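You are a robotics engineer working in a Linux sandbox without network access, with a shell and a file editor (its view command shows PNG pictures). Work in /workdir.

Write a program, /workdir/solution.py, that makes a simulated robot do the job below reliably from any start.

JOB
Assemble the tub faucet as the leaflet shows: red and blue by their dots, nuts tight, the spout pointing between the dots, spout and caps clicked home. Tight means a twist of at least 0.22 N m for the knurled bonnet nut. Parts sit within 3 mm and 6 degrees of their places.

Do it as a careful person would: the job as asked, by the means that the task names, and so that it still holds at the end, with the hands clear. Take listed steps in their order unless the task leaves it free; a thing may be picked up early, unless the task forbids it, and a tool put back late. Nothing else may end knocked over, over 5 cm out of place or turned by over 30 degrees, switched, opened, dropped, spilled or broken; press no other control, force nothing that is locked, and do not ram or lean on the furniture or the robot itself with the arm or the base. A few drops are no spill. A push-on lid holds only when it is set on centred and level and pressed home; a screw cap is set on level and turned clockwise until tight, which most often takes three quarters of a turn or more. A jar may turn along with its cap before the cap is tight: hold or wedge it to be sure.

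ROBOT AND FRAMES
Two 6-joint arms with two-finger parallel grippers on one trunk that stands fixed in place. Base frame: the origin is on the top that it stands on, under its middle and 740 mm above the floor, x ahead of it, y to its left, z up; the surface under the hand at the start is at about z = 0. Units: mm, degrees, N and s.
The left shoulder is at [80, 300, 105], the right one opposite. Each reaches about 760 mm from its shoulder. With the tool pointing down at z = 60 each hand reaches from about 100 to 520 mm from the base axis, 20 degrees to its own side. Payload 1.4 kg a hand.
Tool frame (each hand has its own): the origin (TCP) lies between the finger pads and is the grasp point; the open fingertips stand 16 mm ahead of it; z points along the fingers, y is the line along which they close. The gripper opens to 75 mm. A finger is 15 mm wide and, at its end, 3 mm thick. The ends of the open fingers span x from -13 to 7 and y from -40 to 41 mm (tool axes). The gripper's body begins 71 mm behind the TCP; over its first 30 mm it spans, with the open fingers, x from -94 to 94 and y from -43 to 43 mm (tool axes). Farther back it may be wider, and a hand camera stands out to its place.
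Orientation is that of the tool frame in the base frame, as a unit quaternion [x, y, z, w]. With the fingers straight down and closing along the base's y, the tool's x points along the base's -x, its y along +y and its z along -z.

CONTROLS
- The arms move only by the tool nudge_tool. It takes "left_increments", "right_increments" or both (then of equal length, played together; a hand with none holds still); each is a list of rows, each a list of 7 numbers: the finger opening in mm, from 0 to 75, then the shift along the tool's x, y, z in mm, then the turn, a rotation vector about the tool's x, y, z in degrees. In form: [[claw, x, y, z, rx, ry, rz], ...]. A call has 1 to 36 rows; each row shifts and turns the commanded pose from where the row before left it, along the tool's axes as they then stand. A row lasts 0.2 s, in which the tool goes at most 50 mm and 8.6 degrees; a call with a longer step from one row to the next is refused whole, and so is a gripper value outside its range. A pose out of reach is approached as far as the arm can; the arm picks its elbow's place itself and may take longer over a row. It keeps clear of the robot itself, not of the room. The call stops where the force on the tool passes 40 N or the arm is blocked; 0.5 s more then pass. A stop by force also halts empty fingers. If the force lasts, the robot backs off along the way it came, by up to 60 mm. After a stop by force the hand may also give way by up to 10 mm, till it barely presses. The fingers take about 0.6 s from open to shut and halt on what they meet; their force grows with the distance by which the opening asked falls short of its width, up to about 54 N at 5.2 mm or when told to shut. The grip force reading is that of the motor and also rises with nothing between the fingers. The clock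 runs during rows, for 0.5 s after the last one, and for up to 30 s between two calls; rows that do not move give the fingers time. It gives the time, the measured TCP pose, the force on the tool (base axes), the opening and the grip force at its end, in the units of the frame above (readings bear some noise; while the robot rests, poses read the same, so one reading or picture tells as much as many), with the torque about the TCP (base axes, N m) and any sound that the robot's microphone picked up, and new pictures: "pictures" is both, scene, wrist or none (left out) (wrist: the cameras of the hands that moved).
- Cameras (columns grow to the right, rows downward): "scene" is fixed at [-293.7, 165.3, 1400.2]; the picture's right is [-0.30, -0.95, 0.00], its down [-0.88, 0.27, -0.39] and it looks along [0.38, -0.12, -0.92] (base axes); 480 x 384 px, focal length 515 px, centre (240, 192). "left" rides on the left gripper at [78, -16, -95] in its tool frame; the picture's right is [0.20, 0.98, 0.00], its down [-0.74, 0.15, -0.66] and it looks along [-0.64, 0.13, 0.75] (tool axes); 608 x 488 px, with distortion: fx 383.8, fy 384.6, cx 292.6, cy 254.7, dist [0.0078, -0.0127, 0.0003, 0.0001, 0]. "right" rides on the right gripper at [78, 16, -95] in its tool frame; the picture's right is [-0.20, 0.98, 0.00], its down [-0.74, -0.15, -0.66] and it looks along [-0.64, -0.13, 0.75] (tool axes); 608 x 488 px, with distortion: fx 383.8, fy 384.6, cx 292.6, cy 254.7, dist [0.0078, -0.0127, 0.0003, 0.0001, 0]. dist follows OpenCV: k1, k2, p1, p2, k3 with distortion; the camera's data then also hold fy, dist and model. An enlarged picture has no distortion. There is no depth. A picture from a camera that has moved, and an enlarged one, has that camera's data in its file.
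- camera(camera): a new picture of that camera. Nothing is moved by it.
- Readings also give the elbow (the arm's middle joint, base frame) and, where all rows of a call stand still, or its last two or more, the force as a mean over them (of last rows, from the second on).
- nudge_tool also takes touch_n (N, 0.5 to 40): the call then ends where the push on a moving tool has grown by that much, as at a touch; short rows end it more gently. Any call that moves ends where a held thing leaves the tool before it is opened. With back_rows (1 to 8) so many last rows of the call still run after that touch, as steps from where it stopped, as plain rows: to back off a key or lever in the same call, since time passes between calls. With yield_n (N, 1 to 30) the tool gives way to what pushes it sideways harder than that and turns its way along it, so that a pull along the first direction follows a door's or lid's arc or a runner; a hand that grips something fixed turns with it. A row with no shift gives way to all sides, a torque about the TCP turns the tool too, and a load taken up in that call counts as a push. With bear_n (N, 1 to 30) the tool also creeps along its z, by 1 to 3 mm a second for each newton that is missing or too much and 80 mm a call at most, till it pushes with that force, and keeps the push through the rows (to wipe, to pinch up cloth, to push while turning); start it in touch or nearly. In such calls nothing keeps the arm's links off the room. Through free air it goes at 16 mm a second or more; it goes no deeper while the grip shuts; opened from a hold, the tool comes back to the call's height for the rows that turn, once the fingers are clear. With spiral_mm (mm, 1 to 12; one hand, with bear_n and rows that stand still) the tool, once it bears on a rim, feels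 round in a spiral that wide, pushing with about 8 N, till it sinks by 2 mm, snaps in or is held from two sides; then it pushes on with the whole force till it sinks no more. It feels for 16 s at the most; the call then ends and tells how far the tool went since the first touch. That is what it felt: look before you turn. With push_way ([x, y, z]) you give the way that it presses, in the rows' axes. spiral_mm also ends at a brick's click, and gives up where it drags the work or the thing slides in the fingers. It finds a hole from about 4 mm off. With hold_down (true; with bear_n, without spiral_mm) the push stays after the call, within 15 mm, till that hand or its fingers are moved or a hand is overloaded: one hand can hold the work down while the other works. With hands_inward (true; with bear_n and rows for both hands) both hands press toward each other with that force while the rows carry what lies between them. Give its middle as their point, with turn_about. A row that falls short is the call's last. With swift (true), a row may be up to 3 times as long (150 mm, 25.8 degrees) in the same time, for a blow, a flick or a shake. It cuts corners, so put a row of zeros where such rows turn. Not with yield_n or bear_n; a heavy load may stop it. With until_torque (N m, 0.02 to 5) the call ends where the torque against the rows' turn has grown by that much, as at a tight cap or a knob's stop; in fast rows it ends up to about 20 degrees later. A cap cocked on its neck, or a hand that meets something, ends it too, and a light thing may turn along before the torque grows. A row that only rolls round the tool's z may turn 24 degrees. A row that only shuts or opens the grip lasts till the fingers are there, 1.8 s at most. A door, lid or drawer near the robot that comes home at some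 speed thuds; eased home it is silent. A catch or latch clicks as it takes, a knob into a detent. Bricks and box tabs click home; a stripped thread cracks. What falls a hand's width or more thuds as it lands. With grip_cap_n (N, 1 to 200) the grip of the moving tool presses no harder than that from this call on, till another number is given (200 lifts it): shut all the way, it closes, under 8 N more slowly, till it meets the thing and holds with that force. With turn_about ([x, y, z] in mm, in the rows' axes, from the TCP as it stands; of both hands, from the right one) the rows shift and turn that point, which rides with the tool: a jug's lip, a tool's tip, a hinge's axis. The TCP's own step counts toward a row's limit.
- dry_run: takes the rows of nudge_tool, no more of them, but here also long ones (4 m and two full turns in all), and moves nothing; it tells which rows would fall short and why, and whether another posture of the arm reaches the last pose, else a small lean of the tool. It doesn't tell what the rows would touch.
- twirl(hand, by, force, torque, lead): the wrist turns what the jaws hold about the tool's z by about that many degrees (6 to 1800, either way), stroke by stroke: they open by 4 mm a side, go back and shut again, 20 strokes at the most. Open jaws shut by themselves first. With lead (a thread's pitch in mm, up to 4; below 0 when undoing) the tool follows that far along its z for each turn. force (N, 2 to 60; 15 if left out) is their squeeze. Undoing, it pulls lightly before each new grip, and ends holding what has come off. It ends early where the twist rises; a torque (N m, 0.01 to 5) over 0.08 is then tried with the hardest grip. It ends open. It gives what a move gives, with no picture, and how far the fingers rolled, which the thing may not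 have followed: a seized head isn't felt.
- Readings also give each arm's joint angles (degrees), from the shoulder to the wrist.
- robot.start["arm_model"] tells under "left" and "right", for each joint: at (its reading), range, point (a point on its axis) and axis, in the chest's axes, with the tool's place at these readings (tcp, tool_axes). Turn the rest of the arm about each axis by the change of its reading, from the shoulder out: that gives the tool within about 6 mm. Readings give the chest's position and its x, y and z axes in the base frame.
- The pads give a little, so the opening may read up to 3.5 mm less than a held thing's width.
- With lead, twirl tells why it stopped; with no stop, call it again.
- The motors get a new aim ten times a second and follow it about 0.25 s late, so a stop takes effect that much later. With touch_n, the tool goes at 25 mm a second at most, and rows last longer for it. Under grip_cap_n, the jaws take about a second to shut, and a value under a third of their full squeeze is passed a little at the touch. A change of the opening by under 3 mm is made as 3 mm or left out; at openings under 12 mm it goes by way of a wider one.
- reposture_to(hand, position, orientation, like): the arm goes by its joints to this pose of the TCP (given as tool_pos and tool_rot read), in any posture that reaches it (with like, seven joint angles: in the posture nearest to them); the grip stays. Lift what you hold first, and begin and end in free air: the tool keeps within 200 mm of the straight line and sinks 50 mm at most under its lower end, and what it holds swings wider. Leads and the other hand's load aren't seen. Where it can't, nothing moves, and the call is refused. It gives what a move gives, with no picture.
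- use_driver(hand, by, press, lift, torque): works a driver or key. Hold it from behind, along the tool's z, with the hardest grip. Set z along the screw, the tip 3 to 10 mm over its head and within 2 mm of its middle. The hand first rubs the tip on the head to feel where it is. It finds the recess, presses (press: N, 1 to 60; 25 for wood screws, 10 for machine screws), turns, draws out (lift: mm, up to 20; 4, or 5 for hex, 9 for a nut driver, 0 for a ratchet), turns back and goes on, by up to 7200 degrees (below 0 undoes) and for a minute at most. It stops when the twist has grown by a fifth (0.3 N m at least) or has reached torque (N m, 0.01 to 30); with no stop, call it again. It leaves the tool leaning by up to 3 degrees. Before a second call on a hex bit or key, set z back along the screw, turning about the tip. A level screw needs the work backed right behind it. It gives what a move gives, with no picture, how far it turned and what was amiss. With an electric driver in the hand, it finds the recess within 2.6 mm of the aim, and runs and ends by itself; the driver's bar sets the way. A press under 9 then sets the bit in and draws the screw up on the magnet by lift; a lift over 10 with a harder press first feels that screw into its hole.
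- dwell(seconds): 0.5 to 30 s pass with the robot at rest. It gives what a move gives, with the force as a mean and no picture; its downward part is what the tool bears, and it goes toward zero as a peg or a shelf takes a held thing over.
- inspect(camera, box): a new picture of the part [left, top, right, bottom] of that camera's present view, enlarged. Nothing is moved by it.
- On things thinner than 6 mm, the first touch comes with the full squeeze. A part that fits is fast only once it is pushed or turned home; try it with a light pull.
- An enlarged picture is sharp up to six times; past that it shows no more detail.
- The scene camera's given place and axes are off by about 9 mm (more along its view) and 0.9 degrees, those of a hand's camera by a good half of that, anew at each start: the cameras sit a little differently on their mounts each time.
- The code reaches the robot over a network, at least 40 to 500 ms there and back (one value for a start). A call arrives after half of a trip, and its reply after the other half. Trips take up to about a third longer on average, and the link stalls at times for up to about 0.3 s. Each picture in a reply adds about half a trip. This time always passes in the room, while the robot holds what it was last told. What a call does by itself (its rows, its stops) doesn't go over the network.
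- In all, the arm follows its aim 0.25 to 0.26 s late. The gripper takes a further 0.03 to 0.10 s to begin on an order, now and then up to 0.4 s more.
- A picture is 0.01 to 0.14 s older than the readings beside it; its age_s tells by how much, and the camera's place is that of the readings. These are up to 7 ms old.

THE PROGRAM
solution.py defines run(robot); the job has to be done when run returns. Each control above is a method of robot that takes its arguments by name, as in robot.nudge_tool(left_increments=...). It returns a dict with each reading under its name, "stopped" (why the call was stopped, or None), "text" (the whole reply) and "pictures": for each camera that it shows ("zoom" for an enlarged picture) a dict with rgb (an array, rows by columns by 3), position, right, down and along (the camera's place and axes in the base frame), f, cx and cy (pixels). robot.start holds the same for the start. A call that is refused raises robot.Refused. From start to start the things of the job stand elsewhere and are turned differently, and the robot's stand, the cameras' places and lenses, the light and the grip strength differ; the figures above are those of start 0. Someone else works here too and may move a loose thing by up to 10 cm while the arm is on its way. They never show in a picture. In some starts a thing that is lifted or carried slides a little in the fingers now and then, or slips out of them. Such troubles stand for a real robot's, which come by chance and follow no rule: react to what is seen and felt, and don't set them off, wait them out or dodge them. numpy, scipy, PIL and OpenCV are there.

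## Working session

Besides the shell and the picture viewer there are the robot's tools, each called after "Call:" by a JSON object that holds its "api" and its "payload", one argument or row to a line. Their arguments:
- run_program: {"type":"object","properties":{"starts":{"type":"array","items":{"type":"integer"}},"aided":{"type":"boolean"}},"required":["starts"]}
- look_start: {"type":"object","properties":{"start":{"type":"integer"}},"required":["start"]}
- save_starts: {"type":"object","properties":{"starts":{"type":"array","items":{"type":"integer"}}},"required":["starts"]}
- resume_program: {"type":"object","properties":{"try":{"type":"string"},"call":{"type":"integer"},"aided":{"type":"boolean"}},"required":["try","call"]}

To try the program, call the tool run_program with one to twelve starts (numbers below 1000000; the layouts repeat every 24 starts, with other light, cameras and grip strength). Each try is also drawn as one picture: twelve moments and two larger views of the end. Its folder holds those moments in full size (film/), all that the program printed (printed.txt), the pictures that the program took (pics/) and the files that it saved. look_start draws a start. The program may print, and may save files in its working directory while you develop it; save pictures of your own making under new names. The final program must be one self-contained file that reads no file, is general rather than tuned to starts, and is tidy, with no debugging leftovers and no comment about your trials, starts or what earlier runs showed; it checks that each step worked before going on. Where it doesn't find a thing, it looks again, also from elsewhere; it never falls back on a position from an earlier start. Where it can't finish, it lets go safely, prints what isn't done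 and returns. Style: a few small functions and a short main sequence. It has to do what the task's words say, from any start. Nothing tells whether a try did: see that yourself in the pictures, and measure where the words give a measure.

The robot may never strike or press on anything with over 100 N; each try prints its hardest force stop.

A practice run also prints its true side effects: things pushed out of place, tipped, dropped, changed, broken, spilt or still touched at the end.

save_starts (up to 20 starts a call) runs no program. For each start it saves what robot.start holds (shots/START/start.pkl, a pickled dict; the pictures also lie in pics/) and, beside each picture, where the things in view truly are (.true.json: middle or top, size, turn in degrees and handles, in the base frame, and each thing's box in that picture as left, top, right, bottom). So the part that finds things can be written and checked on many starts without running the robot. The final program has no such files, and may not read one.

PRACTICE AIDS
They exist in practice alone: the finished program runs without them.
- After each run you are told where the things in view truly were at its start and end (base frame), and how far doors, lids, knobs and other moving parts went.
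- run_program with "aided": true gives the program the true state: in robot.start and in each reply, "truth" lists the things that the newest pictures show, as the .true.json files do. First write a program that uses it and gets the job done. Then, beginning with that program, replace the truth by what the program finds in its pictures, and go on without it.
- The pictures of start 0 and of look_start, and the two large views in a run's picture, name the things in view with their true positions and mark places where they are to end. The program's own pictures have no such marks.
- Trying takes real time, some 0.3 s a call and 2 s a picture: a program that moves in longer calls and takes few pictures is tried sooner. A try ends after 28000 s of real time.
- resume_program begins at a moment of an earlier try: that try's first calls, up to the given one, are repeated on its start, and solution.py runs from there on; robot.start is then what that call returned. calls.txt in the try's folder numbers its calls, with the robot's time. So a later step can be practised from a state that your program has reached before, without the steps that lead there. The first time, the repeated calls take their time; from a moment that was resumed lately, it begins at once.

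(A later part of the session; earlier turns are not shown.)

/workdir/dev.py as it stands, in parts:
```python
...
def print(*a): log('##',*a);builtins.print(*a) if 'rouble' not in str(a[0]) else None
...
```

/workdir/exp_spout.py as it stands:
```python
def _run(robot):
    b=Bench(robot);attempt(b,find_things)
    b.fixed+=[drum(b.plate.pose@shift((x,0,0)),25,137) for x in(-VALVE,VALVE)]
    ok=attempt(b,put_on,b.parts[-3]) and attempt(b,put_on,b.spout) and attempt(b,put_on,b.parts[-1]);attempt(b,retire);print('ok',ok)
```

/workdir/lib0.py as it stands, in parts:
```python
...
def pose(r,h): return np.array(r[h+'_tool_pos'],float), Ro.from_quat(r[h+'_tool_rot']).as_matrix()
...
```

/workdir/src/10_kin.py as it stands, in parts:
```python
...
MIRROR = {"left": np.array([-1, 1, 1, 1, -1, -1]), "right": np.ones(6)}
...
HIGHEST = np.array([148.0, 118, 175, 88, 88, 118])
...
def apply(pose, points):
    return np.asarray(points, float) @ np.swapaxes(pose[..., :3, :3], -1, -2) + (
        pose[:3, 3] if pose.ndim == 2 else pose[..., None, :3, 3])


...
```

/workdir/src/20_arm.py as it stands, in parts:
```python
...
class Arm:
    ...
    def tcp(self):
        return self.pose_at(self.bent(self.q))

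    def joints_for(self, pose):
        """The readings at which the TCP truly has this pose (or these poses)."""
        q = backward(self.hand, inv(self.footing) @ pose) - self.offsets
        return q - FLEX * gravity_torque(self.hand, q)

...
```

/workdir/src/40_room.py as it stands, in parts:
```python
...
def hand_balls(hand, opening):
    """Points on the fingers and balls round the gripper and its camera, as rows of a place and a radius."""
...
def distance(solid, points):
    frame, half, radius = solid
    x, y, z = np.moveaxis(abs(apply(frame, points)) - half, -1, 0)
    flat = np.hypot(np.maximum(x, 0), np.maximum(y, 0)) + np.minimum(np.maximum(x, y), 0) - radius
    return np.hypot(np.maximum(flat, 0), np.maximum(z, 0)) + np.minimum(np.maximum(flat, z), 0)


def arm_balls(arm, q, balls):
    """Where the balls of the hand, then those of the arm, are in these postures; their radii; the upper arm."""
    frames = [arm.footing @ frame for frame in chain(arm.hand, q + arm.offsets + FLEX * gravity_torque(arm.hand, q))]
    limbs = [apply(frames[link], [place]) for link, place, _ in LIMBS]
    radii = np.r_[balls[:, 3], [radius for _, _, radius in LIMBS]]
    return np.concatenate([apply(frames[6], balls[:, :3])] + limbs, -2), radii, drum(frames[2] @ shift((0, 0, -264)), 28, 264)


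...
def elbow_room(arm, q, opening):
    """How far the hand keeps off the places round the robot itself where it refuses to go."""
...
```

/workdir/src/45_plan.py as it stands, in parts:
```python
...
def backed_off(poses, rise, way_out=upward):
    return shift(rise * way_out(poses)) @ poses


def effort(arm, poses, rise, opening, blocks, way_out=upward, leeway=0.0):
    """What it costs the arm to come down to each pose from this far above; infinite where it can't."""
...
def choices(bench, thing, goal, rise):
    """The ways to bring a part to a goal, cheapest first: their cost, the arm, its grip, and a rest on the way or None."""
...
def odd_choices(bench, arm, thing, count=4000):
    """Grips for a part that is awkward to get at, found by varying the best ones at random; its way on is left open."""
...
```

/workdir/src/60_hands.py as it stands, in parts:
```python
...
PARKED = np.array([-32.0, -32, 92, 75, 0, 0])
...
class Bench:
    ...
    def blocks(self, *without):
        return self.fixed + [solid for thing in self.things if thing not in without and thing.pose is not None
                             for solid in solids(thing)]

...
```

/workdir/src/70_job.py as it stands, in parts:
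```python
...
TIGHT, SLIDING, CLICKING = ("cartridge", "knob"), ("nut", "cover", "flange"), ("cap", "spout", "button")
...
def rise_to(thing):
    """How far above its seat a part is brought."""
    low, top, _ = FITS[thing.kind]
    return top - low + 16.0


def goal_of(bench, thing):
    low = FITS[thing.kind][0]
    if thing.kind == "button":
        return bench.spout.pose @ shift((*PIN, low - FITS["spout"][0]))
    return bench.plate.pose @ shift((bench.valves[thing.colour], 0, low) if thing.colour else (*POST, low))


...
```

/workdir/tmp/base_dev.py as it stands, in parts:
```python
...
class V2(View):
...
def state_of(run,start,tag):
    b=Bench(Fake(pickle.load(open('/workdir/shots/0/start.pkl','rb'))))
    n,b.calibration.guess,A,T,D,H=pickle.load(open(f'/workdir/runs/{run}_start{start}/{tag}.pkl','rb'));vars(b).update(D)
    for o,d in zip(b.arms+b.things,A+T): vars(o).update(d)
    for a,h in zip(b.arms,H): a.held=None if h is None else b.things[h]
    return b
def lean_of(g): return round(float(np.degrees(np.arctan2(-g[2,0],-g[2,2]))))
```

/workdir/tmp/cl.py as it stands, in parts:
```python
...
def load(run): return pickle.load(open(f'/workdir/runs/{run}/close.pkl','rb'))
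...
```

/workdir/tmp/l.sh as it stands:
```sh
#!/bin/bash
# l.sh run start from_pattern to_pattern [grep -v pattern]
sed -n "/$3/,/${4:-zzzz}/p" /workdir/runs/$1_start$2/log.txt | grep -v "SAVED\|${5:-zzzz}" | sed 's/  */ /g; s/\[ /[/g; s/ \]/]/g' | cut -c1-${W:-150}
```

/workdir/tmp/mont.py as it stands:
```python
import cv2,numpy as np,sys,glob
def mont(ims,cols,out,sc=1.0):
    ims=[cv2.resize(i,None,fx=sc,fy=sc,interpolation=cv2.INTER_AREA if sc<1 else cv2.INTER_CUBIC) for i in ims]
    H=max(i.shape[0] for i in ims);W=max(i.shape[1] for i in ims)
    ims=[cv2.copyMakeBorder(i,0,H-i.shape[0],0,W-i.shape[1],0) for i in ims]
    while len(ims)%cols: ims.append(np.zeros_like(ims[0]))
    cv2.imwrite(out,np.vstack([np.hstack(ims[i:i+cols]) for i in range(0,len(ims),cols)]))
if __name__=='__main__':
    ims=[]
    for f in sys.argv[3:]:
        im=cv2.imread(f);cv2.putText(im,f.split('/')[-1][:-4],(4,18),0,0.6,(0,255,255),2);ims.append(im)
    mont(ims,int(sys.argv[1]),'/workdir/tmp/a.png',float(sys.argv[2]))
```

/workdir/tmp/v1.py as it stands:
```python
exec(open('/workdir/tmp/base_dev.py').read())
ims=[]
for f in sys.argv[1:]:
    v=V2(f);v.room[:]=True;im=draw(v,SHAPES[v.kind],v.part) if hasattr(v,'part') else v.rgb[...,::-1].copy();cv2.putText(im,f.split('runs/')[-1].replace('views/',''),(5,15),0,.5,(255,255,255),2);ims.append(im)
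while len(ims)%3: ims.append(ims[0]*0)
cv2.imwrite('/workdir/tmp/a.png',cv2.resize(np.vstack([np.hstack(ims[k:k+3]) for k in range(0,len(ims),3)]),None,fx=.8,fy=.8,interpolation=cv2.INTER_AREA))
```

Call:
{"api": "run_program", "payload": {
  "starts": [8,32,56,47,20],
  "aided": true
}}

```text
start 8: the program ran to its end; ended at 681 s after 267 calls; force stops 0; side effects: none; picture: runs/029_start8/film.png
truly, at the start (base frame, mm): faucet deck plate middle [291.0, 324.0, 43.0], turned 38.0 degrees; valve cartridge middle [776.0, 401.0, 41.0], turned -63.0 degrees; valve cover middle [573.0, 220.0, 21.0], turned 163.0 degrees; crystal knob middle [276.0, -193.0, 18.0], turned 84.0 degrees; valve cartridge middle [545.0, 146.0, 41.0], turned 79.0 degrees; valve cover middle [390.0, 126.0, 21.0], turned 3.0 degrees; crystal knob middle [117.0, 133.0, 18.0], turned 151.0 degrees; spout flange middle [364.0, -46.0, 6.0], turned -172.0 degrees; knurled bonnet nut middle [199.0, 35.0, 11.0], turned -151.0 degrees; index cap middle [194.0, -78.0, 7.0], turned -150.0 degrees; knurled bonnet nut middle [181.0, -137.0, 11.0], turned -138.0 degrees; index cap middle [246.0, -98.0, 7.0], turned 98.0 degrees; arched spout middle [645.0, 482.0, 80.0], turned -140.0 degrees; diverter button middle [613.0, 300.0, 9.0], turned -30.0 degrees; spout holder middle [645.0, 482.0, 44.0], turned -140.0 degrees; leaflet middle [693.0, -12.0, 133.0], turned -135.0 degrees
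truly, at the end (base frame, mm): faucet deck plate middle [291.0, 324.0, 43.0], turned 38.0 degrees; valve cartridge middle [776.0, 401.0, 41.0], turned -63.0 degrees; valve cover middle [573.0, 220.0, 21.0], turned 163.0 degrees; crystal knob middle [276.0, -193.0, 18.0], turned 84.0 degrees; valve cartridge middle [545.0, 146.0, 41.0], turned 79.0 degrees; valve cover middle [390.0, 126.0, 21.0], turned 3.0 degrees; crystal knob middle [117.0, 133.0, 18.0], turned 151.0 degrees; spout flange middle [283.0, 334.0, 52.0], turned -161.0 degrees; knurled bonnet nut middle [199.0, 35.0, 11.0], turned -151.0 degrees; index cap middle [194.0, -78.0, 7.0], turned -150.0 degrees; knurled bonnet nut middle [181.0, -137.0, 11.0], turned -138.0 degrees; index cap middle [246.0, -98.0, 7.0], turned 98.0 degrees; arched spout middle [319.0, 289.0, 118.0], turned 39.0 degrees; diverter button middle [327.0, 279.0, 178.0], turned -26.0 degrees
a look is left out: a move fell short
ok True

start 32: the program ran to its end; ended at 559 s after 210 calls; force stops 0; side effects: none; picture: runs/029_start32/film.png
truly, at the start (base frame, mm): faucet deck plate middle [291.0, 324.0, 43.0], turned 38.0 degrees; valve cartridge middle [776.0, 401.0, 41.0], turned -63.0 degrees; valve cover middle [573.0, 220.0, 21.0], turned 163.0 degrees; crystal knob middle [276.0, -193.0, 18.0], turned 84.0 degrees; valve cartridge middle [545.0, 146.0, 41.0], turned 79.0 degrees; valve cover middle [390.0, 126.0, 21.0], turned 3.0 degrees; crystal knob middle [117.0, 133.0, 18.0], turned 151.0 degrees; spout flange middle [364.0, -46.0, 6.0], turned -172.0 degrees; knurled bonnet nut middle [199.0, 35.0, 11.0], turned -151.0 degrees; index cap middle [194.0, -78.0, 7.0], turned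 -150.0 degrees; knurled bonnet nut middle [181.0, -137.0, 11.0], turned -138.0 degrees; index cap middle [246.0, -98.0, 7.0], turned 98.0 degrees; arched spout middle [645.0, 482.0, 80.0], turned -140.0 degrees; diverter button middle [613.0, 300.0, 9.0], turned -30.0 degrees; spout holder middle [645.0, 482.0, 44.0], turned -140.0 degrees; leaflet middle [693.0, -12.0, 133.0], turned -135.0 degrees
truly, at the end (base frame, mm): faucet deck plate middle [291.0, 324.0, 43.0], turned 38.0 degrees; valve cartridge middle [776.0, 401.0, 41.0], turned -63.0 degrees; valve cover middle [570.0, 216.0, 21.0], turned 166.0 degrees; crystal knob middle [276.0, -193.0, 18.0], turned 84.0 degrees; valve cartridge middle [545.0, 146.0, 41.0], turned 79.0 degrees; valve cover middle [390.0, 126.0, 21.0], turned 3.0 degrees; crystal knob middle [117.0, 133.0, 18.0], turned 151.0 degrees; spout flange middle [283.0, 333.0, 52.0], turned -159.0 degrees; knurled bonnet nut middle [199.0, 35.0, 11.0], turned -151.0 degrees; index cap middle [194.0, -78.0, 7.0], turned -150.0 degrees; knurled bonnet nut middle [181.0, -137.0, 11.0], turned -138.0 degrees; index cap middle [246.0, -98.0, 7.0], turned 98.0 degrees; arched spout middle [523.0, 283.0, 20.0], turned 165.0 degrees; diverter button middle [626.0, 290.0, 9.0], turned -31.0 degrees
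ok False

start 56: the program ran to its end; ended at 735 s after 313 calls; force stops 0; side effects: none; picture: runs/029_start56/film.png
truly, at the start (base frame, mm): faucet deck plate middle [291.0, 324.0, 43.0], turned 38.0 degrees; valve cartridge middle [776.0, 401.0, 41.0], turned -63.0 degrees; valve cover middle [573.0, 220.0, 21.0], turned 163.0 degrees; valve cartridge middle [545.0, 146.0, 41.0], turned 79.0 degrees; valve cover middle [390.0, 126.0, 21.0], turned 3.0 degrees; crystal knob middle [117.0, 133.0, 18.0], turned 151.0 degrees; spout flange middle [364.0, -46.0, 6.0], turned -172.0 degrees; knurled bonnet nut middle [199.0, 35.0, 11.0], turned -151.0 degrees; index cap middle [194.0, -78.0, 7.0], turned -150.0 degrees; knurled bonnet nut middle [181.0, -137.0, 11.0], turned -138.0 degrees; index cap middle [246.0, -98.0, 7.0], turned 98.0 degrees; arched spout middle [645.0, 482.0, 80.0], turned -140.0 degrees; diverter button middle [613.0, 300.0, 9.0], turned -30.0 degrees; spout holder middle [645.0, 482.0, 44.0], turned -140.0 degrees; leaflet middle [693.0, -12.0, 133.0], turned -135.0 degrees
truly, at the end (base frame, mm): faucet deck plate middle [291.0, 324.0, 43.0], turned 38.0 degrees; valve cartridge middle [776.0, 401.0, 41.0], turned -63.0 degrees; valve cover middle [573.0, 220.0, 21.0], turned 163.0 degrees; crystal knob middle [276.0, -193.0, 18.0], turned 84.0 degrees; valve cartridge middle [545.0, 146.0, 41.0], turned 79.0 degrees; valve cover middle [390.0, 126.0, 21.0], turned 3.0 degrees; crystal knob middle [117.0, 133.0, 18.0], turned 151.0 degrees; spout flange middle [283.0, 334.0, 52.0], turned -159.0 degrees; knurled bonnet nut middle [199.0, 35.0, 11.0], turned -151.0 degrees; index cap middle [194.0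, -78.0, 7.0], turned -150.0 degrees; knurled bonnet nut middle [181.0, -137.0, 11.0], turned -138.0 degrees; index cap middle [246.0, -98.0, 7.0], turned 98.0 degrees; arched spout middle [320.0, 289.0, 118.0], turned 39.0 degrees; diverter button middle [328.0, 280.0, 178.0], turned -27.0 degrees
ok True

start 47: the program ran to its end; ended at 560 s after 234 calls; force stops 0; side effects: none; picture: runs/029_start47/film.png
truly, at the start (base frame, mm): faucet deck plate middle [445.0, 191.0, 43.0], turned -135.0 degrees; valve cartridge middle [535.0, 495.0, 41.0], turned -28.0 degrees; valve cover middle [557.0, 135.0, 21.0], turned -62.0 degrees; crystal knob middle [440.0, -10.0, 18.0], turned -147.0 degrees; valve cartridge middle [519.0, 416.0, 41.0], turned -81.0 degrees; valve cover middle [429.0, -117.0, 21.0], turned 174.0 degrees; crystal knob middle [126.0, 135.0, 18.0], turned -46.0 degrees; spout flange middle [332.0, 344.0, 6.0], turned -43.0 degrees; knurled bonnet nut middle [292.0, 4.0, 11.0], turned -125.0 degrees; index cap middle [102.0, 22.0, 7.0], turned -151.0 degrees; knurled bonnet nut middle [197.0, 6.0, 11.0], turned -162.0 degrees; index cap middle [320.0, -122.0, 7.0], turned 95.0 degrees; arched spout middle [738.0, 377.0, 80.0], turned -132.0 degrees; diverter button middle [307.0, 435.0, 9.0], turned 29.0 degrees; leaflet middle [710.0, 21.0, 133.0], turned -133.0 degrees
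truly, at the end (base frame, mm): faucet deck plate middle [445.0, 191.0, 43.0], turned -135.0 degrees; valve cartridge middle [535.0, 495.0, 41.0], turned -28.0 degrees; valve cover middle [557.0, 135.0, 21.0], turned -62.0 degrees; crystal knob middle [440.0, -10.0, 18.0], turned -147.0 degrees; valve cartridge middle [519.0, 416.0, 41.0], turned -81.0 degrees; valve cover middle [429.0, -117.0, 21.0], turned 174.0 degrees; crystal knob middle [126.0, 135.0, 18.0], turned -46.0 degrees; spout flange middle [454.0, 182.0, 52.0], turned -70.0 degrees; knurled bonnet nut middle [292.0, 4.0, 11.0], turned -125.0 degrees; index cap middle [102.0, 22.0, 7.0], turned -151.0 degrees; knurled bonnet nut middle [197.0, 6.0, 11.0], turned -162.0 degrees; index cap middle [320.0, -122.0, 7.0], turned 95.0 degrees; arched spout middle [413.0, 223.0, 118.0], turned -134.0 degrees; diverter button middle [404.0, 231.0, 178.0], turned -8.0 degrees
ok True

start 20: the program ran to its end; ended at 1017 s after 331 calls; force stops 0; side effects: none; picture: runs/029_start20/film.png
truly, at the start (base frame, mm): faucet deck plate middle [336.0, -165.0, 43.0], turned -96.0 degrees; valve cartridge middle [372.0, 258.0, 41.0], turned -165.0 degrees; valve cover middle [476.0, -359.0, 21.0], turned 126.0 degrees; crystal knob middle [317.0, -577.0, 18.0], turned -86.0 degrees; valve cartridge middle [103.0, -141.0, 41.0], turned 10.0 degrees; valve cover middle [606.0, -512.0, 21.0], turned 14.0 degrees; crystal knob middle [350.0, -697.0, 18.0], turned 48.0 degrees; spout flange middle [345.0, -425.0, 6.0], turned 156.0 degrees; knurled bonnet nut middle [180.0, -334.0, 11.0], turned -107.0 degrees; index cap middle [143.0, -607.0, 7.0], turned -111.0 degrees; knurled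 bonnet nut middle [389.0, -568.0, 11.0], turned 176.0 degrees; arched spout middle [372.0, 130.0, 80.0], turned -90.0 degrees; diverter button middle [224.0, -196.0, 9.0], turned -19.0 degrees; spout holder middle [373.0, 130.0, 44.0], turned -90.0 degrees
truly, at the end (base frame, mm): faucet deck plate middle [336.0, -165.0, 43.0], turned -96.0 degrees; valve cartridge middle [372.0, 258.0, 41.0], turned -165.0 degrees; valve cover middle [476.0, -359.0, 21.0], turned 126.0 degrees; crystal knob middle [317.0, -577.0, 18.0], turned -86.0 degrees; valve cartridge middle [103.0, -141.0, 41.0], turned 10.0 degrees; valve cover middle [606.0, -512.0, 21.0], turned 14.0 degrees; crystal knob middle [350.0, -697.0, 18.0], turned 48.0 degrees; spout flange middle [348.0, -167.0, 52.0], turned -155.0 degrees; knurled bonnet nut middle [180.0, -334.0, 11.0], turned -107.0 degrees; knurled bonnet nut middle [389.0, -568.0, 11.0], turned 176.0 degrees; arched spout middle [291.0, -161.0, 118.0], turned -95.0 degrees; spout holder middle [372.0, 129.0, 44.0], turned -90.0 degrees
a look is left out: a move fell short
ok False
```

```bash
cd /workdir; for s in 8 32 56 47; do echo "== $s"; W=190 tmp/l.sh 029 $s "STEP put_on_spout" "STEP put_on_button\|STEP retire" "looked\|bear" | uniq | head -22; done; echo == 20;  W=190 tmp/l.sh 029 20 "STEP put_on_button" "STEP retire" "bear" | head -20
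```

```text
== 8
STEP put_on_spout
 [88] settle 0.25 moved [3.3 1.4 0.2] -0.5 err [4.3 1.5 -0.4] yaw -140.4 -140.0
 left spout [629.4 449.6 79.6] -100.4 truth ([622.0, 448.0, 77.0], [11.0, 144.0], 4, -101.0)
 on_post 0.45 [623. 448.2 75.2] -101.0 4.7 ([622.0, 448.0, 77.0], [11.0, 144.0], 4, -101.0)
 found spo .45/1 
 plan spout left lean 42.0 at [684.1 436.6 20.2] relay (array([284.6, 333.9]), -144.0)
 [117] settle 0.44 moved [4.1 0.2 0.5] 0.3 err [5. 0.1 -1.3] yaw -100.7 -101.0
## trouble: a place is out of the left arm's reach
 [141] inhand 0.35 [222.1 352.8 162.5] tilt 5.8 tcp in part 103.3 w 39.2 err [3.1 1.8 0.5] true tilt 4 yaw -106.8 -105.0
 sight [284.9 335.2 55.9] moved [0.3 1.3] aside [-12.9 5.5] rated [0.31, 0.22, 0.16, 0.3, 0.17]
 [163] inhand 0.45 [231.6 354.4 141.2] tilt 2.0 tcp in part 103.2 w 39.2 err [3.6 2.4 1.2] true tilt 3 yaw -107.0 -105.0
 [163] enter True depth 4.2 [285.2 336.1 80.3] miss [0.2 0.8 24.4] F [-0.4, 0.5, -3.5] -0.04 w 39.2
 left spout [229.7 351.2 115.9] -106.1 truth ([226.0, 351.0, 116.0], [51.0, 181.0], 3, -107.0)
 ! 171 nudge_tool ['right hand out of reach, approached as far as the arm can: row 7 (row 7: the arm would meet the other arm; short by 6.0 mm and 1.0 degrees)', 'the right forearm leant on 
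 ! 172 reposture_to ['the right forearm leant on something, up to 7 N']
## a look is left out: a move fell short
 on_post 0.39 [227.2 354.4 113.8] -108.7 4.1 ([226.0, 351.0, 116.0], [51.0, 181.0], 3, -107.0)
 found spo .39/4 
 plan spout left lean 0.0 at [285.4 334.4 58.1] relay None
 [183] settle 0.46 moved [1.2 -1.7 0.5] 0.3 err [2.2 1.4 -1.6] yaw -108.5 -107.0
 lifted [232.6 351. 157.] -108.5 0.3 w 32.8 ([231.0, 350.0, 158.0], [97.0, 219.0], 0, -107.0) ([642.0, 467.0, 44.0], [0.0, 87.0], 0, -145.0)
 [206] inhand 0.38 [320.2 290. 160.4] tilt 0.3 tcp in part 54.6 w 32.8 err [0.2 -0. -0.6] true tilt 1 yaw 37.2 39.0
== 32
STEP put_on_spout
 [84] settle 0.47 moved [0.9 -0.5 -1.6] -0.7 err [2.6 -0.4 -0.9] yaw -141.2 -140.0
 left spout [627.3 447.9 79.1] -101.2 truth ([618.0, 447.0, 77.0], [11.0, 143.0], 4, -100.0)
 on_post 0.44 [618. 447.2 76.1] -100.2 4.3 ([618.0, 447.0, 77.0], [11.0, 143.0], 4, -100.0)
 found spo .44/0 
 plan spout left lean 42.0 at [678.9 436.4 20.6] relay (array([284.2, 334.3]), -144.0)
 [113] settle 0.57 moved [1.9 -1. -0.6] -0.2 err [1.9 -0.6 -1.5] yaw -100.3 -100.0
## trouble: a place is out of the left arm's reach
 ! 125 nudge_tool ['stopped in row 7 (left hand): the held thing left the tool; the commanded pose is now the measured one']
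## trouble: a move was stopped (stopped in row 7 (left hand): the held thing left the tool; the commanded pose is now the measured one)
 spout NONE 0.14747551300400613
## trouble: the spout is not to be found
 spout NONE 0.14883042311642009
## trouble: the spout is not to be found
 spout NONE 0.15227487983098964
## trouble: the spout is not to be found
 spout NONE 0.14635095898524503
## trouble: the spout is not to be found
 spout NONE 0.15072640141439136
## trouble: the spout is not to be found
STEP retire
== 56
STEP put_on_spout
 [91] settle 0.27 moved [1.3 -0.2 -0.6] 0.4 err [1.9 -0.3 -0.7] yaw -139.7 -140.0
 left spout [627.4 447.6 79.3] -99.7 truth ([621.0, 448.0, 77.0], [11.0, 144.0], 4, -100.0)
 on_post 0.48 [622.7 448.3 76.2] -100.5 4.6 ([621.0, 448.0, 77.0], [11.0, 144.0], 4, -100.0)
 found spo .48/2 
 plan spout left lean 42.0 at [683.8 437.6 20.9] relay (array([284.5, 334.6]), -144.0)
 [120] settle 0.45 moved [-0.8 -1.3 -0.2] -0.5 err [0.9 -0.6 -1.1] yaw -100.9 -100.0
## trouble: a place is out of the left arm's reach
 ! 129 nudge_tool ['stopped in row 7 (left hand): the held thing left the tool; the commanded pose is now the measured one']
## trouble: a move was stopped (stopped in row 7 (left hand): the held thing left the tool; the commanded pose is now the measured one)
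 on_post 0.39 [608.9 423. 75.8] -88.8 4.7 ([607.0, 424.0, 77.0], [10.0, 144.0], 5, -90.0)
 found spo .39/2 
 plan spout left lean 32.0 at [671.2 423.8 20.7] relay (array([284.5, 334.6]), -132.0)
 [149] settle 0.42 moved [-1.3 0.6 -0.8] -0.1 err [0.6 -0.2 -2.] yaw -88.9 -90.0
## trouble: a place is out of the left arm's reach
 [179] inhand 0.43 [222.5 338.6 160.7] tilt 2.8 tcp in part 106.1 w 39.3 err [2.5 -0.4 0.7] true tilt 2 yaw -94.8 -95.0
 sight [285.3 333.9 58.3] moved [0.7 -0.8] aside [-5.6 2.1] rated [0.24, 0.22, 0.14, 0.22, 0.21]
 [205] inhand 0.42 [232.4 342.1 139.2] tilt 5.1 tcp in part 106.2 w 39.3 err [3.4 3.1 0.2] true tilt 4 yaw -93.2 -93.0
 [205] enter True depth 12.1 [284.8 336.5 74.9] miss [-0.5 2.7 16.7] F [0.1, -0.1, -2.2] 0.02 w 39.3
 left spout [227.9 337.9 118.3] -94.0 truth ([224.0, 337.0, 117.0], [53.0, 180.0], 3, -93.0)
 on_post 0.28 [223.5 339.1 114.5] -94.5 4.9 ([224.0, 337.0, 117.0], [53.0, 180.0], 3, -93.0)
 found spo .28/2 
== 47
STEP put_on_spout
 plan spout left lean 88.0 at [781.5 339. 19.8] relay (array([454.4, 182.7]), -12.0)
 [92] settle 0.33 moved [2.4 0.4 -0.7] -0.2 err [3.2 1. -0.9] yaw -132.1 -132.0
 lifted [738.3 377.2 113.4] -131.9 1.2 w 39.3 ([736.0, 377.0, 110.0], [48.0, 172.0], 2, -131.0) ([736.0, 377.0, 44.0], [0.0, 87.0], 0, -132.0)
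 [113] inhand 0.37 [423.2 229.6 157.8] tilt 1.0 tcp in part 104.4 w 39.3 err [1.2 -0.4 -0.2] true tilt 1 yaw -146.2 -146.0
 sight [454.3 182.6 57.3] moved [-0.1 -0.1] aside [0.5 0.2] rated [0.26, 0.19, 0.22, 0.18, 0.22]
 [132] inhand 0.41 [423.4 231.4 138.5] tilt 2.0 tcp in part 104.1 w 39.3 err [0.4 -0.6 -0.5] true tilt 1 yaw -145.8 -147.0
 [132] enter True depth 7.8 [453.9 183. 78.2] miss [-0.5 0.4 20.8] F [-0.3, -0.6, -3.1] 0.01 w 39.3
 left spout [423. 230.9 117.3] -147.0 truth ([422.0, 233.0, 117.0], [53.0, 180.0], 3, -147.0)
 on_post 0.19 [420.7 233.9 115.] -146.3 4.0 ([422.0, 233.0, 117.0], [53.0, 180.0], 3, -147.0)
 found spo .19/2 
 plan spout left lean 16.0 at [454.5 182.4 59.1] relay None
 [150] settle 0.58 moved [2.7 -2.5 0.1] 0.1 err [1.4 -1.6 -1.9] yaw -146.2 -147.0
 lifted [425.3 226.9 126.9] -145.2 3.6 w 33.5 ([426.0, 227.0, 126.0], [60.0, 192.0], 4, -146.0) ([736.0, 377.0, 44.0], [0.0, 87.0], 0, -132.0)
 [166] inhand 0.42 [412.6 220.9 158.8] tilt 1.6 tcp in part 54.8 w 33.5 err [-0.4 -0.1 -0.2] true tilt 2 yaw -135.2 -136.0
 sight [453.4 182.4 58.5] moved [-1. -0.3] aside [-2.7 -1.6] rated [0.3, 0.26, 0.31, 0.18, 0.14]
 [186] inhand 0.38 [415.2 223.3 141.] tilt 1.2 tcp in part 54.7 w 33.5 err [0.2 0.3 0.] true tilt 1 yaw -137.2 -136.0
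 [186] enter True depth 6.9 [454.2 182.4 80.1] miss [0.8 -0. 21.6] F [-1.2, 0.9, -3.9] 0.04 w 33.5
 ! 195 nudge_tool ['heard: snap']
 left spout [413.8 223.4 116.9] -135.0 truth ([413.0, 223.0, 118.0], [57.0, 178.0], 0, -134.0)
STEP put_on_button
== 20
STEP put_on_button
 plan button right lean -34.0 at [225.7 -196.8 0.4] relay None
 [136] settle 0.36 moved [-0.1 -0.9 0.2] 0.0 err [1.5 -1.7 0.1] yaw 0.0 -19.0
 [146] inhand 0.16 [208.3 -173.8 58.2] tilt 0.4 tcp in part 18.5 w 15.8 err [-6.7 7.2 0.2] true tilt 2
 [151] inhand 0.24 [248.9 -166.1 201.7] tilt 6.7 tcp in part 17.9 w 15.8 err [1.9 -11.1 0.7] true tilt 3
 [154] inhand 0.31 [249.1 -170. 200.5] tilt 0.0 tcp in part 18.1 w 15.8 err [1.1 -13. -0.5] true tilt 8
 sight [279.5 -161.3 169.3] moved [-1. -1.1] aside [-31.5 -9.8] rated [0.4, 0.11, 0.08, 0.07, 0.11]
 [160] enter True depth 7.1 [278.5 -161. 170.6] miss [-1. 0.3 1.3] F [0.1, -0.7, 1.1] -0.01 w 15.8
## trouble: the button does not go home
 ! 174 nudge_tool ['heard: thud']
 left button [280.5 -160.2 177.8] -95.3 truth None
 [185] looked at [280.5 -160.2 177.8] ['r230', 'r232', 'r230']
 on_peg 3 [0.2, 0.4]
 plan button right lean 24.0 at [280.5 -160.2 169.7] relay None
 [188] settle 0.00 moved [0. 0. 0.] -0.0 
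## trouble: the button is not in the fingers
 [206] looked at [280.5 -160.2 177.8] ['r230', 'r231', 'r230']
 on_peg 3 [0.23, 0.28]
 plan button right lean 24.0 at [280.5 -160.2 169.6] relay None
 [209] settle 0.00 moved [0. 0. 0.] -0.0 
```

```bash
cd /workdir && sed -n '/^def slack/,/^def /p' src/10_kin.py; sed -n '/^def backward/,/^def /p' src/10_kin.py; cd runs/029_start20/views; ls | grep -i "button\|018" | head -12 | tr '\n' ' '; cd /workdir; python3 tmp/v1.py runs/029_start20/views/{0136_rest_button,0146_hold_button,0154_hold_button,0185_look0}.pkl $(ls runs/029_start47/views/014*look[01].pkl)
```

```text
def slack(q):
    """Degrees left to the nearest joint limit; the elbow keeps further off its stretched posture."""
    room = np.minimum(q - LOWEST - [0, 0, 20, 0, 0, 0], HIGHEST - q).min(-1)
    return np.nan_to_num(room, nan=-99.0)


def picture_pose(picture):
def backward(hand, pose):
    """The joint angles that give a TCP pose; NaN beyond the arm's length."""
    wrist = (pose @ shift(-np.array(LINKS[5][1])))[..., :3, 3] - BASE[hand]
    swing = np.degrees(np.arctan2(wrist[..., 1], wrist[..., 0]))
    turned = spin(2, -swing) @ pose
    slope = np.arctan2(turned[..., 0, 2], turned[..., 2, 2]) % (2 * np.pi)
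    out = np.hypot(wrist[..., 0], wrist[..., 1]) - 20 - 74 * np.sin(slope)
    high = wrist[..., 2] - 105 - 74 * np.cos(slope)
    upper, fore = 264.0, np.hypot(60, 245)
    cosine = (out ** 2 + high ** 2 - upper ** 2 - fore ** 2) / (2 * upper * fore)
    bend = np.arccos(np.where(abs(cosine) <= 1, cosine, np.nan))
    shoulder = np.arctan2(out, high) - np.arctan2(fore * np.sin(bend), upper + fore * np.cos(bend))
    elbow = bend + np.arctan2(60, 245)
    rest = [shoulder, elbow, slope - shoulder - elbow, -np.arcsin(np.clip(turned[..., 1, 2], -1, 1)),
            np.arctan2(turned[..., 1, 0], turned[..., 1, 1])]
    return np.stack([swing] + [np.degrees(a) for a in rest], -1)


def slack(q):
0136_rest_button.pkl 0146_hold_button.pkl 0151_hold_button.pkl 0154_hold_button.pkl 0176_left_button.pkl 0185_look0.pkl 0185_look1.pkl 0185_look2.pkl 0188_rest_button.pkl 0209_rest_button.pkl 
```

View /workdir/tmp/a.png

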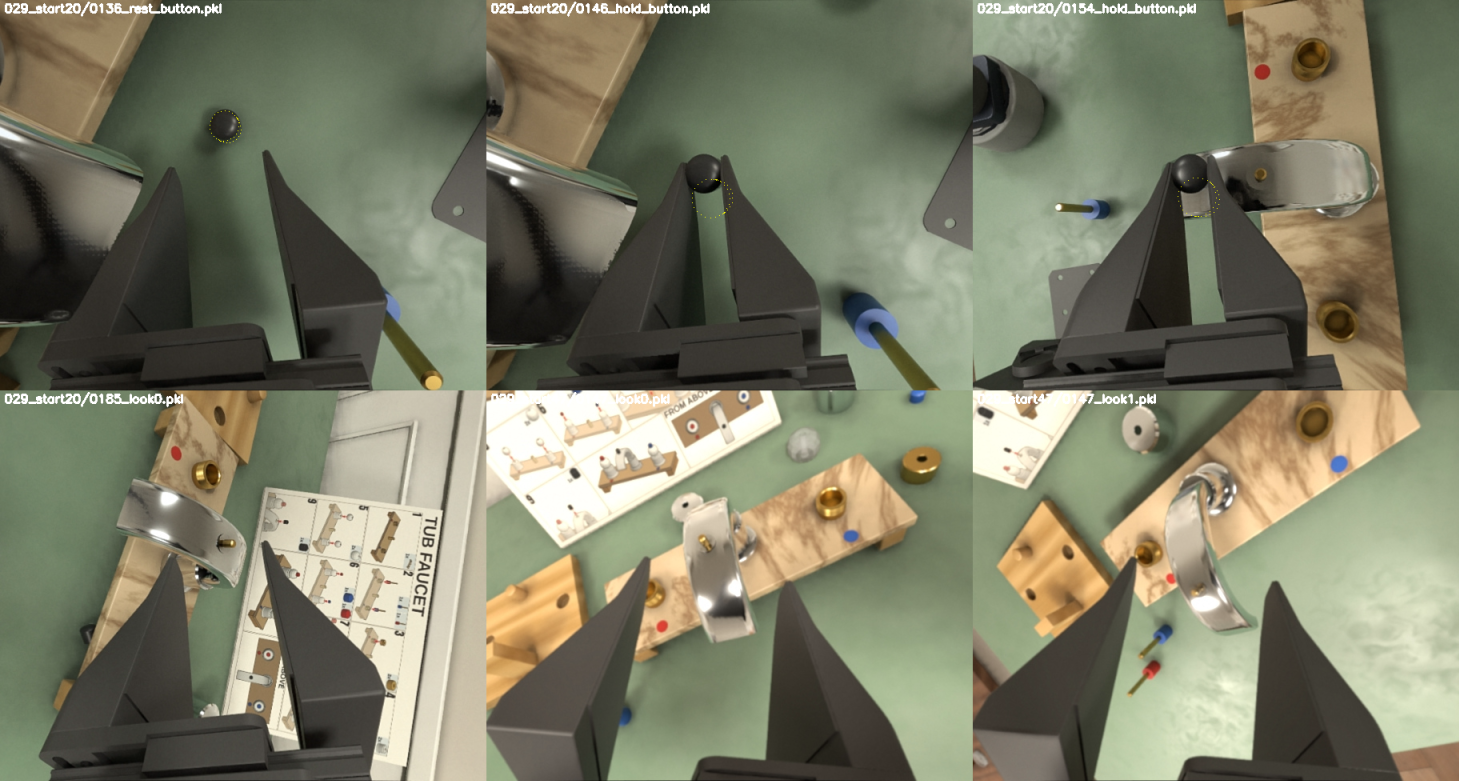

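```bash
cd /workdir && cat > tmp/c2.py <<'E'
exec(open('/workdir/tmp/base_dev.py').read())
for n in ('0136_rest','0146_hold','0151_hold','0154_hold'):
    v=V2(f'/workdir/runs/029_start20/views/{n}_button.pkl');t=[t for t in v.truth if 'button' in t['name']][0]
    print(n,'model',apply(inv(v.tcp)@v.part,(0,0,8.5)),'true',apply(inv(v.tcp),t['centre']),'tcp',v.tcp[:3,3],'z',v.tcp[:3,2],'y',v.tcp[:3,1],v.bent)
b=state_of('029',20,'put_on_spout');th=b.parts[-1];goal=goal_of(b,th)
C=choices(b,th,goal,rise_to(th));print([(round(c),a.hand,lean_of(g)) for c,a,g,r in C[:3]])
for a in b.arms:
    O=odd_choices(b,a,th);print([(round(c),lean_of(g),apply(inv(g),(0,0,8.5))) for c,a,g,r in O[:2]])
E
python3 tmp/c2.py; grep -n "^13[5-9]\|^14[0-6]" runs/029_start20/calls.txt | cut -c1-160; sed -n '/^def route/,$p' src/40_room.py | head -5
```

```text
0136_rest model [-3.98 -0.72 65.98] true [-5.26  0.16 64.96] tcp [ 206.09 -169.14   65.62] z [ 0.32 -0.47 -0.83] y [-0.82 -0.57  0.01] [ 70.03   8.05 124.75  71.7   23.62 -49.75]
0146_hold model [-9.27  0.15  5.77] true [-1.72 -1.6  11.88] tcp [ 210.52 -176.87   68.47] z [ 0.33 -0.52 -0.79] y [-0.84 -0.54  0.01] [ 69.01   9.9  124.27  73.32  25.75 -47.21]
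0151_hold model [-6.61  0.51  5.95] true [ 1.61 -1.83 13.32] tcp [ 248.44 -164.59  210.45] z [ 0.03  0.62 -0.78] y [ 1.   -0.04  0.  ] [ -1.35 -17.2  115.08  83.89 -40.14  91.94]
0154_hold model [-8.74  0.3   5.26] true [ 0.89 -1.19 13.87] tcp [ 248.77 -167.29  210.39] z [ 0.03  0.69 -0.72] y [ 1.   -0.03  0.01] [ -4.87 -16.42 117.67  83.53 -45.58  86.81]
[(26, 'right', -32), (63, 'right', -20), (66, 'right', -20)]
[]
[(15, -34, array([ 1.78, -0.  , 11.32])), (15, -34, array([ 1.78,  0.  , 11.32]))]
135:135 429.9 s nudge_tool
136:136 430.4 s camera
137:137 434.4 s nudge_tool
138:138 436.3 s nudge_tool
139:139 438.2 s nudge_tool
140:140 440.0 s nudge_tool
141:141 441.9 s nudge_tool
142:142 443.8 s nudge_tool
143:143 445.7 s nudge_tool
144:144 447.5 s nudge_tool
145:145 450.7 s nudge_tool
146:146 451.2 s camera
def route(arm, goal, balls, blocks):
    """Postures by way of which the arm gets to a goal; it keeps the further off things the further it is from both ends."""
    ends = np.array([arm.q, goal])
    room, places = clearance(arm, ends, balls, blocks) - 2.5, forward(arm.hand, ends)[:, :3, 3]
    own = min(elbow_room(arm, ends, arm.opening).min() - 3, 12)
```

```bash
cd /workdir && sed -n '/^def clearance/,$p' src/40_room.py; grep -h "leant\|would meet" runs/02[6-9]_start*/log.txt | sed 's/.*\(row [0-9]*: \)//' | cut -c1-140 | sort | uniq -c | sort -rn | head -12; grep -l "leant" runs/02[4-9]_start*/log.txt; grep -n "LOWEST" src/10_kin.py | head -2
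```

```text
def clearance(arm, q, balls, blocks, most=30.0, floor=0.0):
    """How far the arm keeps off the table, the blocks and itself in each of these postures."""
    points, radii, upper_arm = arm_balls(arm, q, balls)
    gaps = np.minimum(points[..., 2] - floor, most + radii)
    gaps[:, :len(balls)] = np.minimum(gaps[:, :len(balls)], distance(upper_arm, points[:, :len(balls)]))
    low, high = points.min(0) - radii[:, None] - most, points.max(0) + radii[:, None] + most
    for solid in blocks:
        near = distance(solid, (low + high) / 2) < norm(high - low, axis=1) / 2
        if near.any():
            gaps[:, near] = np.minimum(gaps[:, near], distance(solid, points[:, near]))
    return (gaps - radii).min(1)


def elbow_room(arm, q, opening):
    """How far the hand keeps off the places round the robot itself where it refuses to go."""
    frames, side = chain(arm.hand, q), np.sign(BASE[arm.hand][1])
    half = np.array([(-2, opening / 2 + 14, 5, 11), (-75, 45, -62, 25), (-12, 38, -57, 32)])
    balls = np.vstack([half, half * [1, -1, 1, 1], (84, -18 * side, -108, 21)])
    points, gaps = apply(frames[6], balls[:, :3]), []
    shoulder, elbow = frames[1][:, None, :3, 3], frames[2][:, None, :3, 3]
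    for a, b, radius in GUARDED + [(shoulder, shoulder + UP, 48), (shoulder, elbow, 35)]:
        share = np.clip(((points - a) * (b - a)).sum(-1) / ((b - a) ** 2).sum(-1), 0, 1)
        gaps.append(norm(points - a - share[..., None] * (b - a), axis=-1) - radius - balls[:, 3])
    return np.min(gaps, (0, 2))


def arm_blocks(arm):
    points, radii, _ = arm_balls(arm, arm.q, np.array([(-35, 0, -30, 55), (-44, 0, -85, 70), (70, 0, -108, 45)], float))
    load = spout_solids(arm.tcp() @ arm.held.hold) if arm.holds_spout() else []
    return load + [drum(shift(point - radius * UP), radius + 10, 2 * radius) for point, radius in zip(points, radii)]


def stopovers(arm, ends):
    """Postures that may serve on a way between two others: above and behind both ends, and at random between them."""
    poses = arm.pose_at(ends)
    nodes = [arm.joints_for(lifted) for rise in (30, 60, 100) for lifted in
             (shift(rise * UP) @ poses, poses @ shift(-rise * UP), shift(rise * UP) @ poses @ spin(1, -rise / 4))]
    nodes += [ends + np.array(way) * rise for rise in (8, 18, 32) for way in ((0, -1, 0, 0, 0, 0), (0, -1, 0.7, 0, 0, 0))]
    dice = np.random.default_rng(int(abs(ends).sum() * 1000))
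    between = ends[0] + dice.uniform(-0.2, 1.2, (150, 1)) * (ends[1] - ends[0]) + [0, -16, -3, -4, 0, 0]
    nodes = np.vstack(nodes + [between + dice.normal(size=(150, 6)) * [14, 12, 14, 14, 10, 25]])
    return nodes[(slack(nodes) > 0) & (nodes[:, 2] < max(130, *ends[:, 2]))]


def shortest(nodes, passable):
    """The shortest chain of passable legs from the first node to the second, or None."""
    lengths, checked = norm((nodes[:, None] - nodes) * [1, 1, 1, 0.5, 0.4, 0.2], axis=2) + 12, set()
    for _ in range(300):
        far, before = dijkstra(lengths, indices=0, return_predecessors=True)
        if np.isinf(far[1]):
            return None
        legs = [(before[1], 1)]
        while legs[0][0]:
            legs.insert(0, (before[legs[0][0]], legs[0][0]))
        for leg in legs:
            if leg not in checked and not passable(*nodes[list(leg)]):
                lengths[leg] = lengths[leg[::-1]] = 0
                break
            checked.add(leg)
        else:
            return [nodes[end] for _, end in legs]


def route(arm, goal, balls, blocks):
    """Postures by way of which the arm gets to a goal; it keeps the further off things the further it is from both ends."""
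    ends = np.array([arm.q, goal])
    room, places = clearance(arm, ends, balls, blocks) - 2.5, forward(arm.hand, ends)[:, :3, 3]
    own = min(elbow_room(arm, ends, arm.opening).min() - 3, 12)

    def free(q):
        away = norm(forward(arm.hand, q)[:, None, :3, 3] - places, axis=2)
        gaps = clearance(arm, q, balls, blocks, floor=np.clip(2 * growth * (away.min(1, keepdims=True) - 70), 0, 60))
        wanted = np.minimum((room + growth * np.maximum(away - grace, 0)).min(1), margin)
        return (gaps > wanted) & (elbow_room(arm, q, arm.opening) > own)

    def passable(start, end):
        return free(np.linspace(start, end, 3 * arm.count(start, end) + 4)).all()

    for margin, growth, grace in ((24, 0.25, 0), (20, 0.25, 55), (10, 0.1, 90)):
        if passable(*ends):
            return [goal]
        nodes = stopovers(arm, ends)
        way = shortest(np.vstack([ends, nodes[free(nodes)][:60]]), passable)
        if way:
            return way
    raise Trouble(f"the {arm.hand} arm finds no free way")
      1 the arm would meet the robot's body; short by 38.0 mm and 6.0 degrees; another posture of the arm reaches the last pose)"]
      1 the arm would meet the robot's body; short by 3.0 mm and 0.0 degrees; another posture of the arm reaches the last pose)"]
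      1 the arm would meet the robot's body; short by 12.0 mm and 2.0 degrees; another posture of the arm reaches the last pose)"]
      1 the arm would meet the other arm; short by 8.0 mm and 3.0 degrees)']
      1 the arm would meet the other arm; short by 6.0 mm and 1.0 degrees)', 'the right forearm leant on something, up to 7 N']
      1 the arm would meet the other arm; short by 6.0 mm and 0.0 degrees; another posture of the arm reaches the last pose)']
      1 the arm would meet the other arm; short by 5.0 mm and 3.0 degrees)']
      1 the arm would meet the other arm; short by 5.0 mm and 1.0 degrees)']
      1 the arm would meet the other arm; short by 5.0 mm and 0.0 degrees; another posture of the arm reaches the last pose)']
      1 the arm would meet the other arm; short by 5.0 mm and 0.0 degrees)', 'the left upper arm leant on something, up to 10 N']
      1 the arm would meet the other arm; short by 4.0 mm and 4.0 degrees)']
      1 the arm would meet the other arm; short by 3.0 mm and 1.0 degrees)']
runs/026_start2/log.txt
runs/026_start5/log.txt
runs/027_start4/log.txt
runs/029_start8/log.txt
8:LOWEST = np.array([-148.0, -88, 2, -88, -88, -118])
89:    room = np.minimum(q - LOWEST - [0, 0, 20, 0, 0, 0], HIGHEST - q).min(-1)
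```

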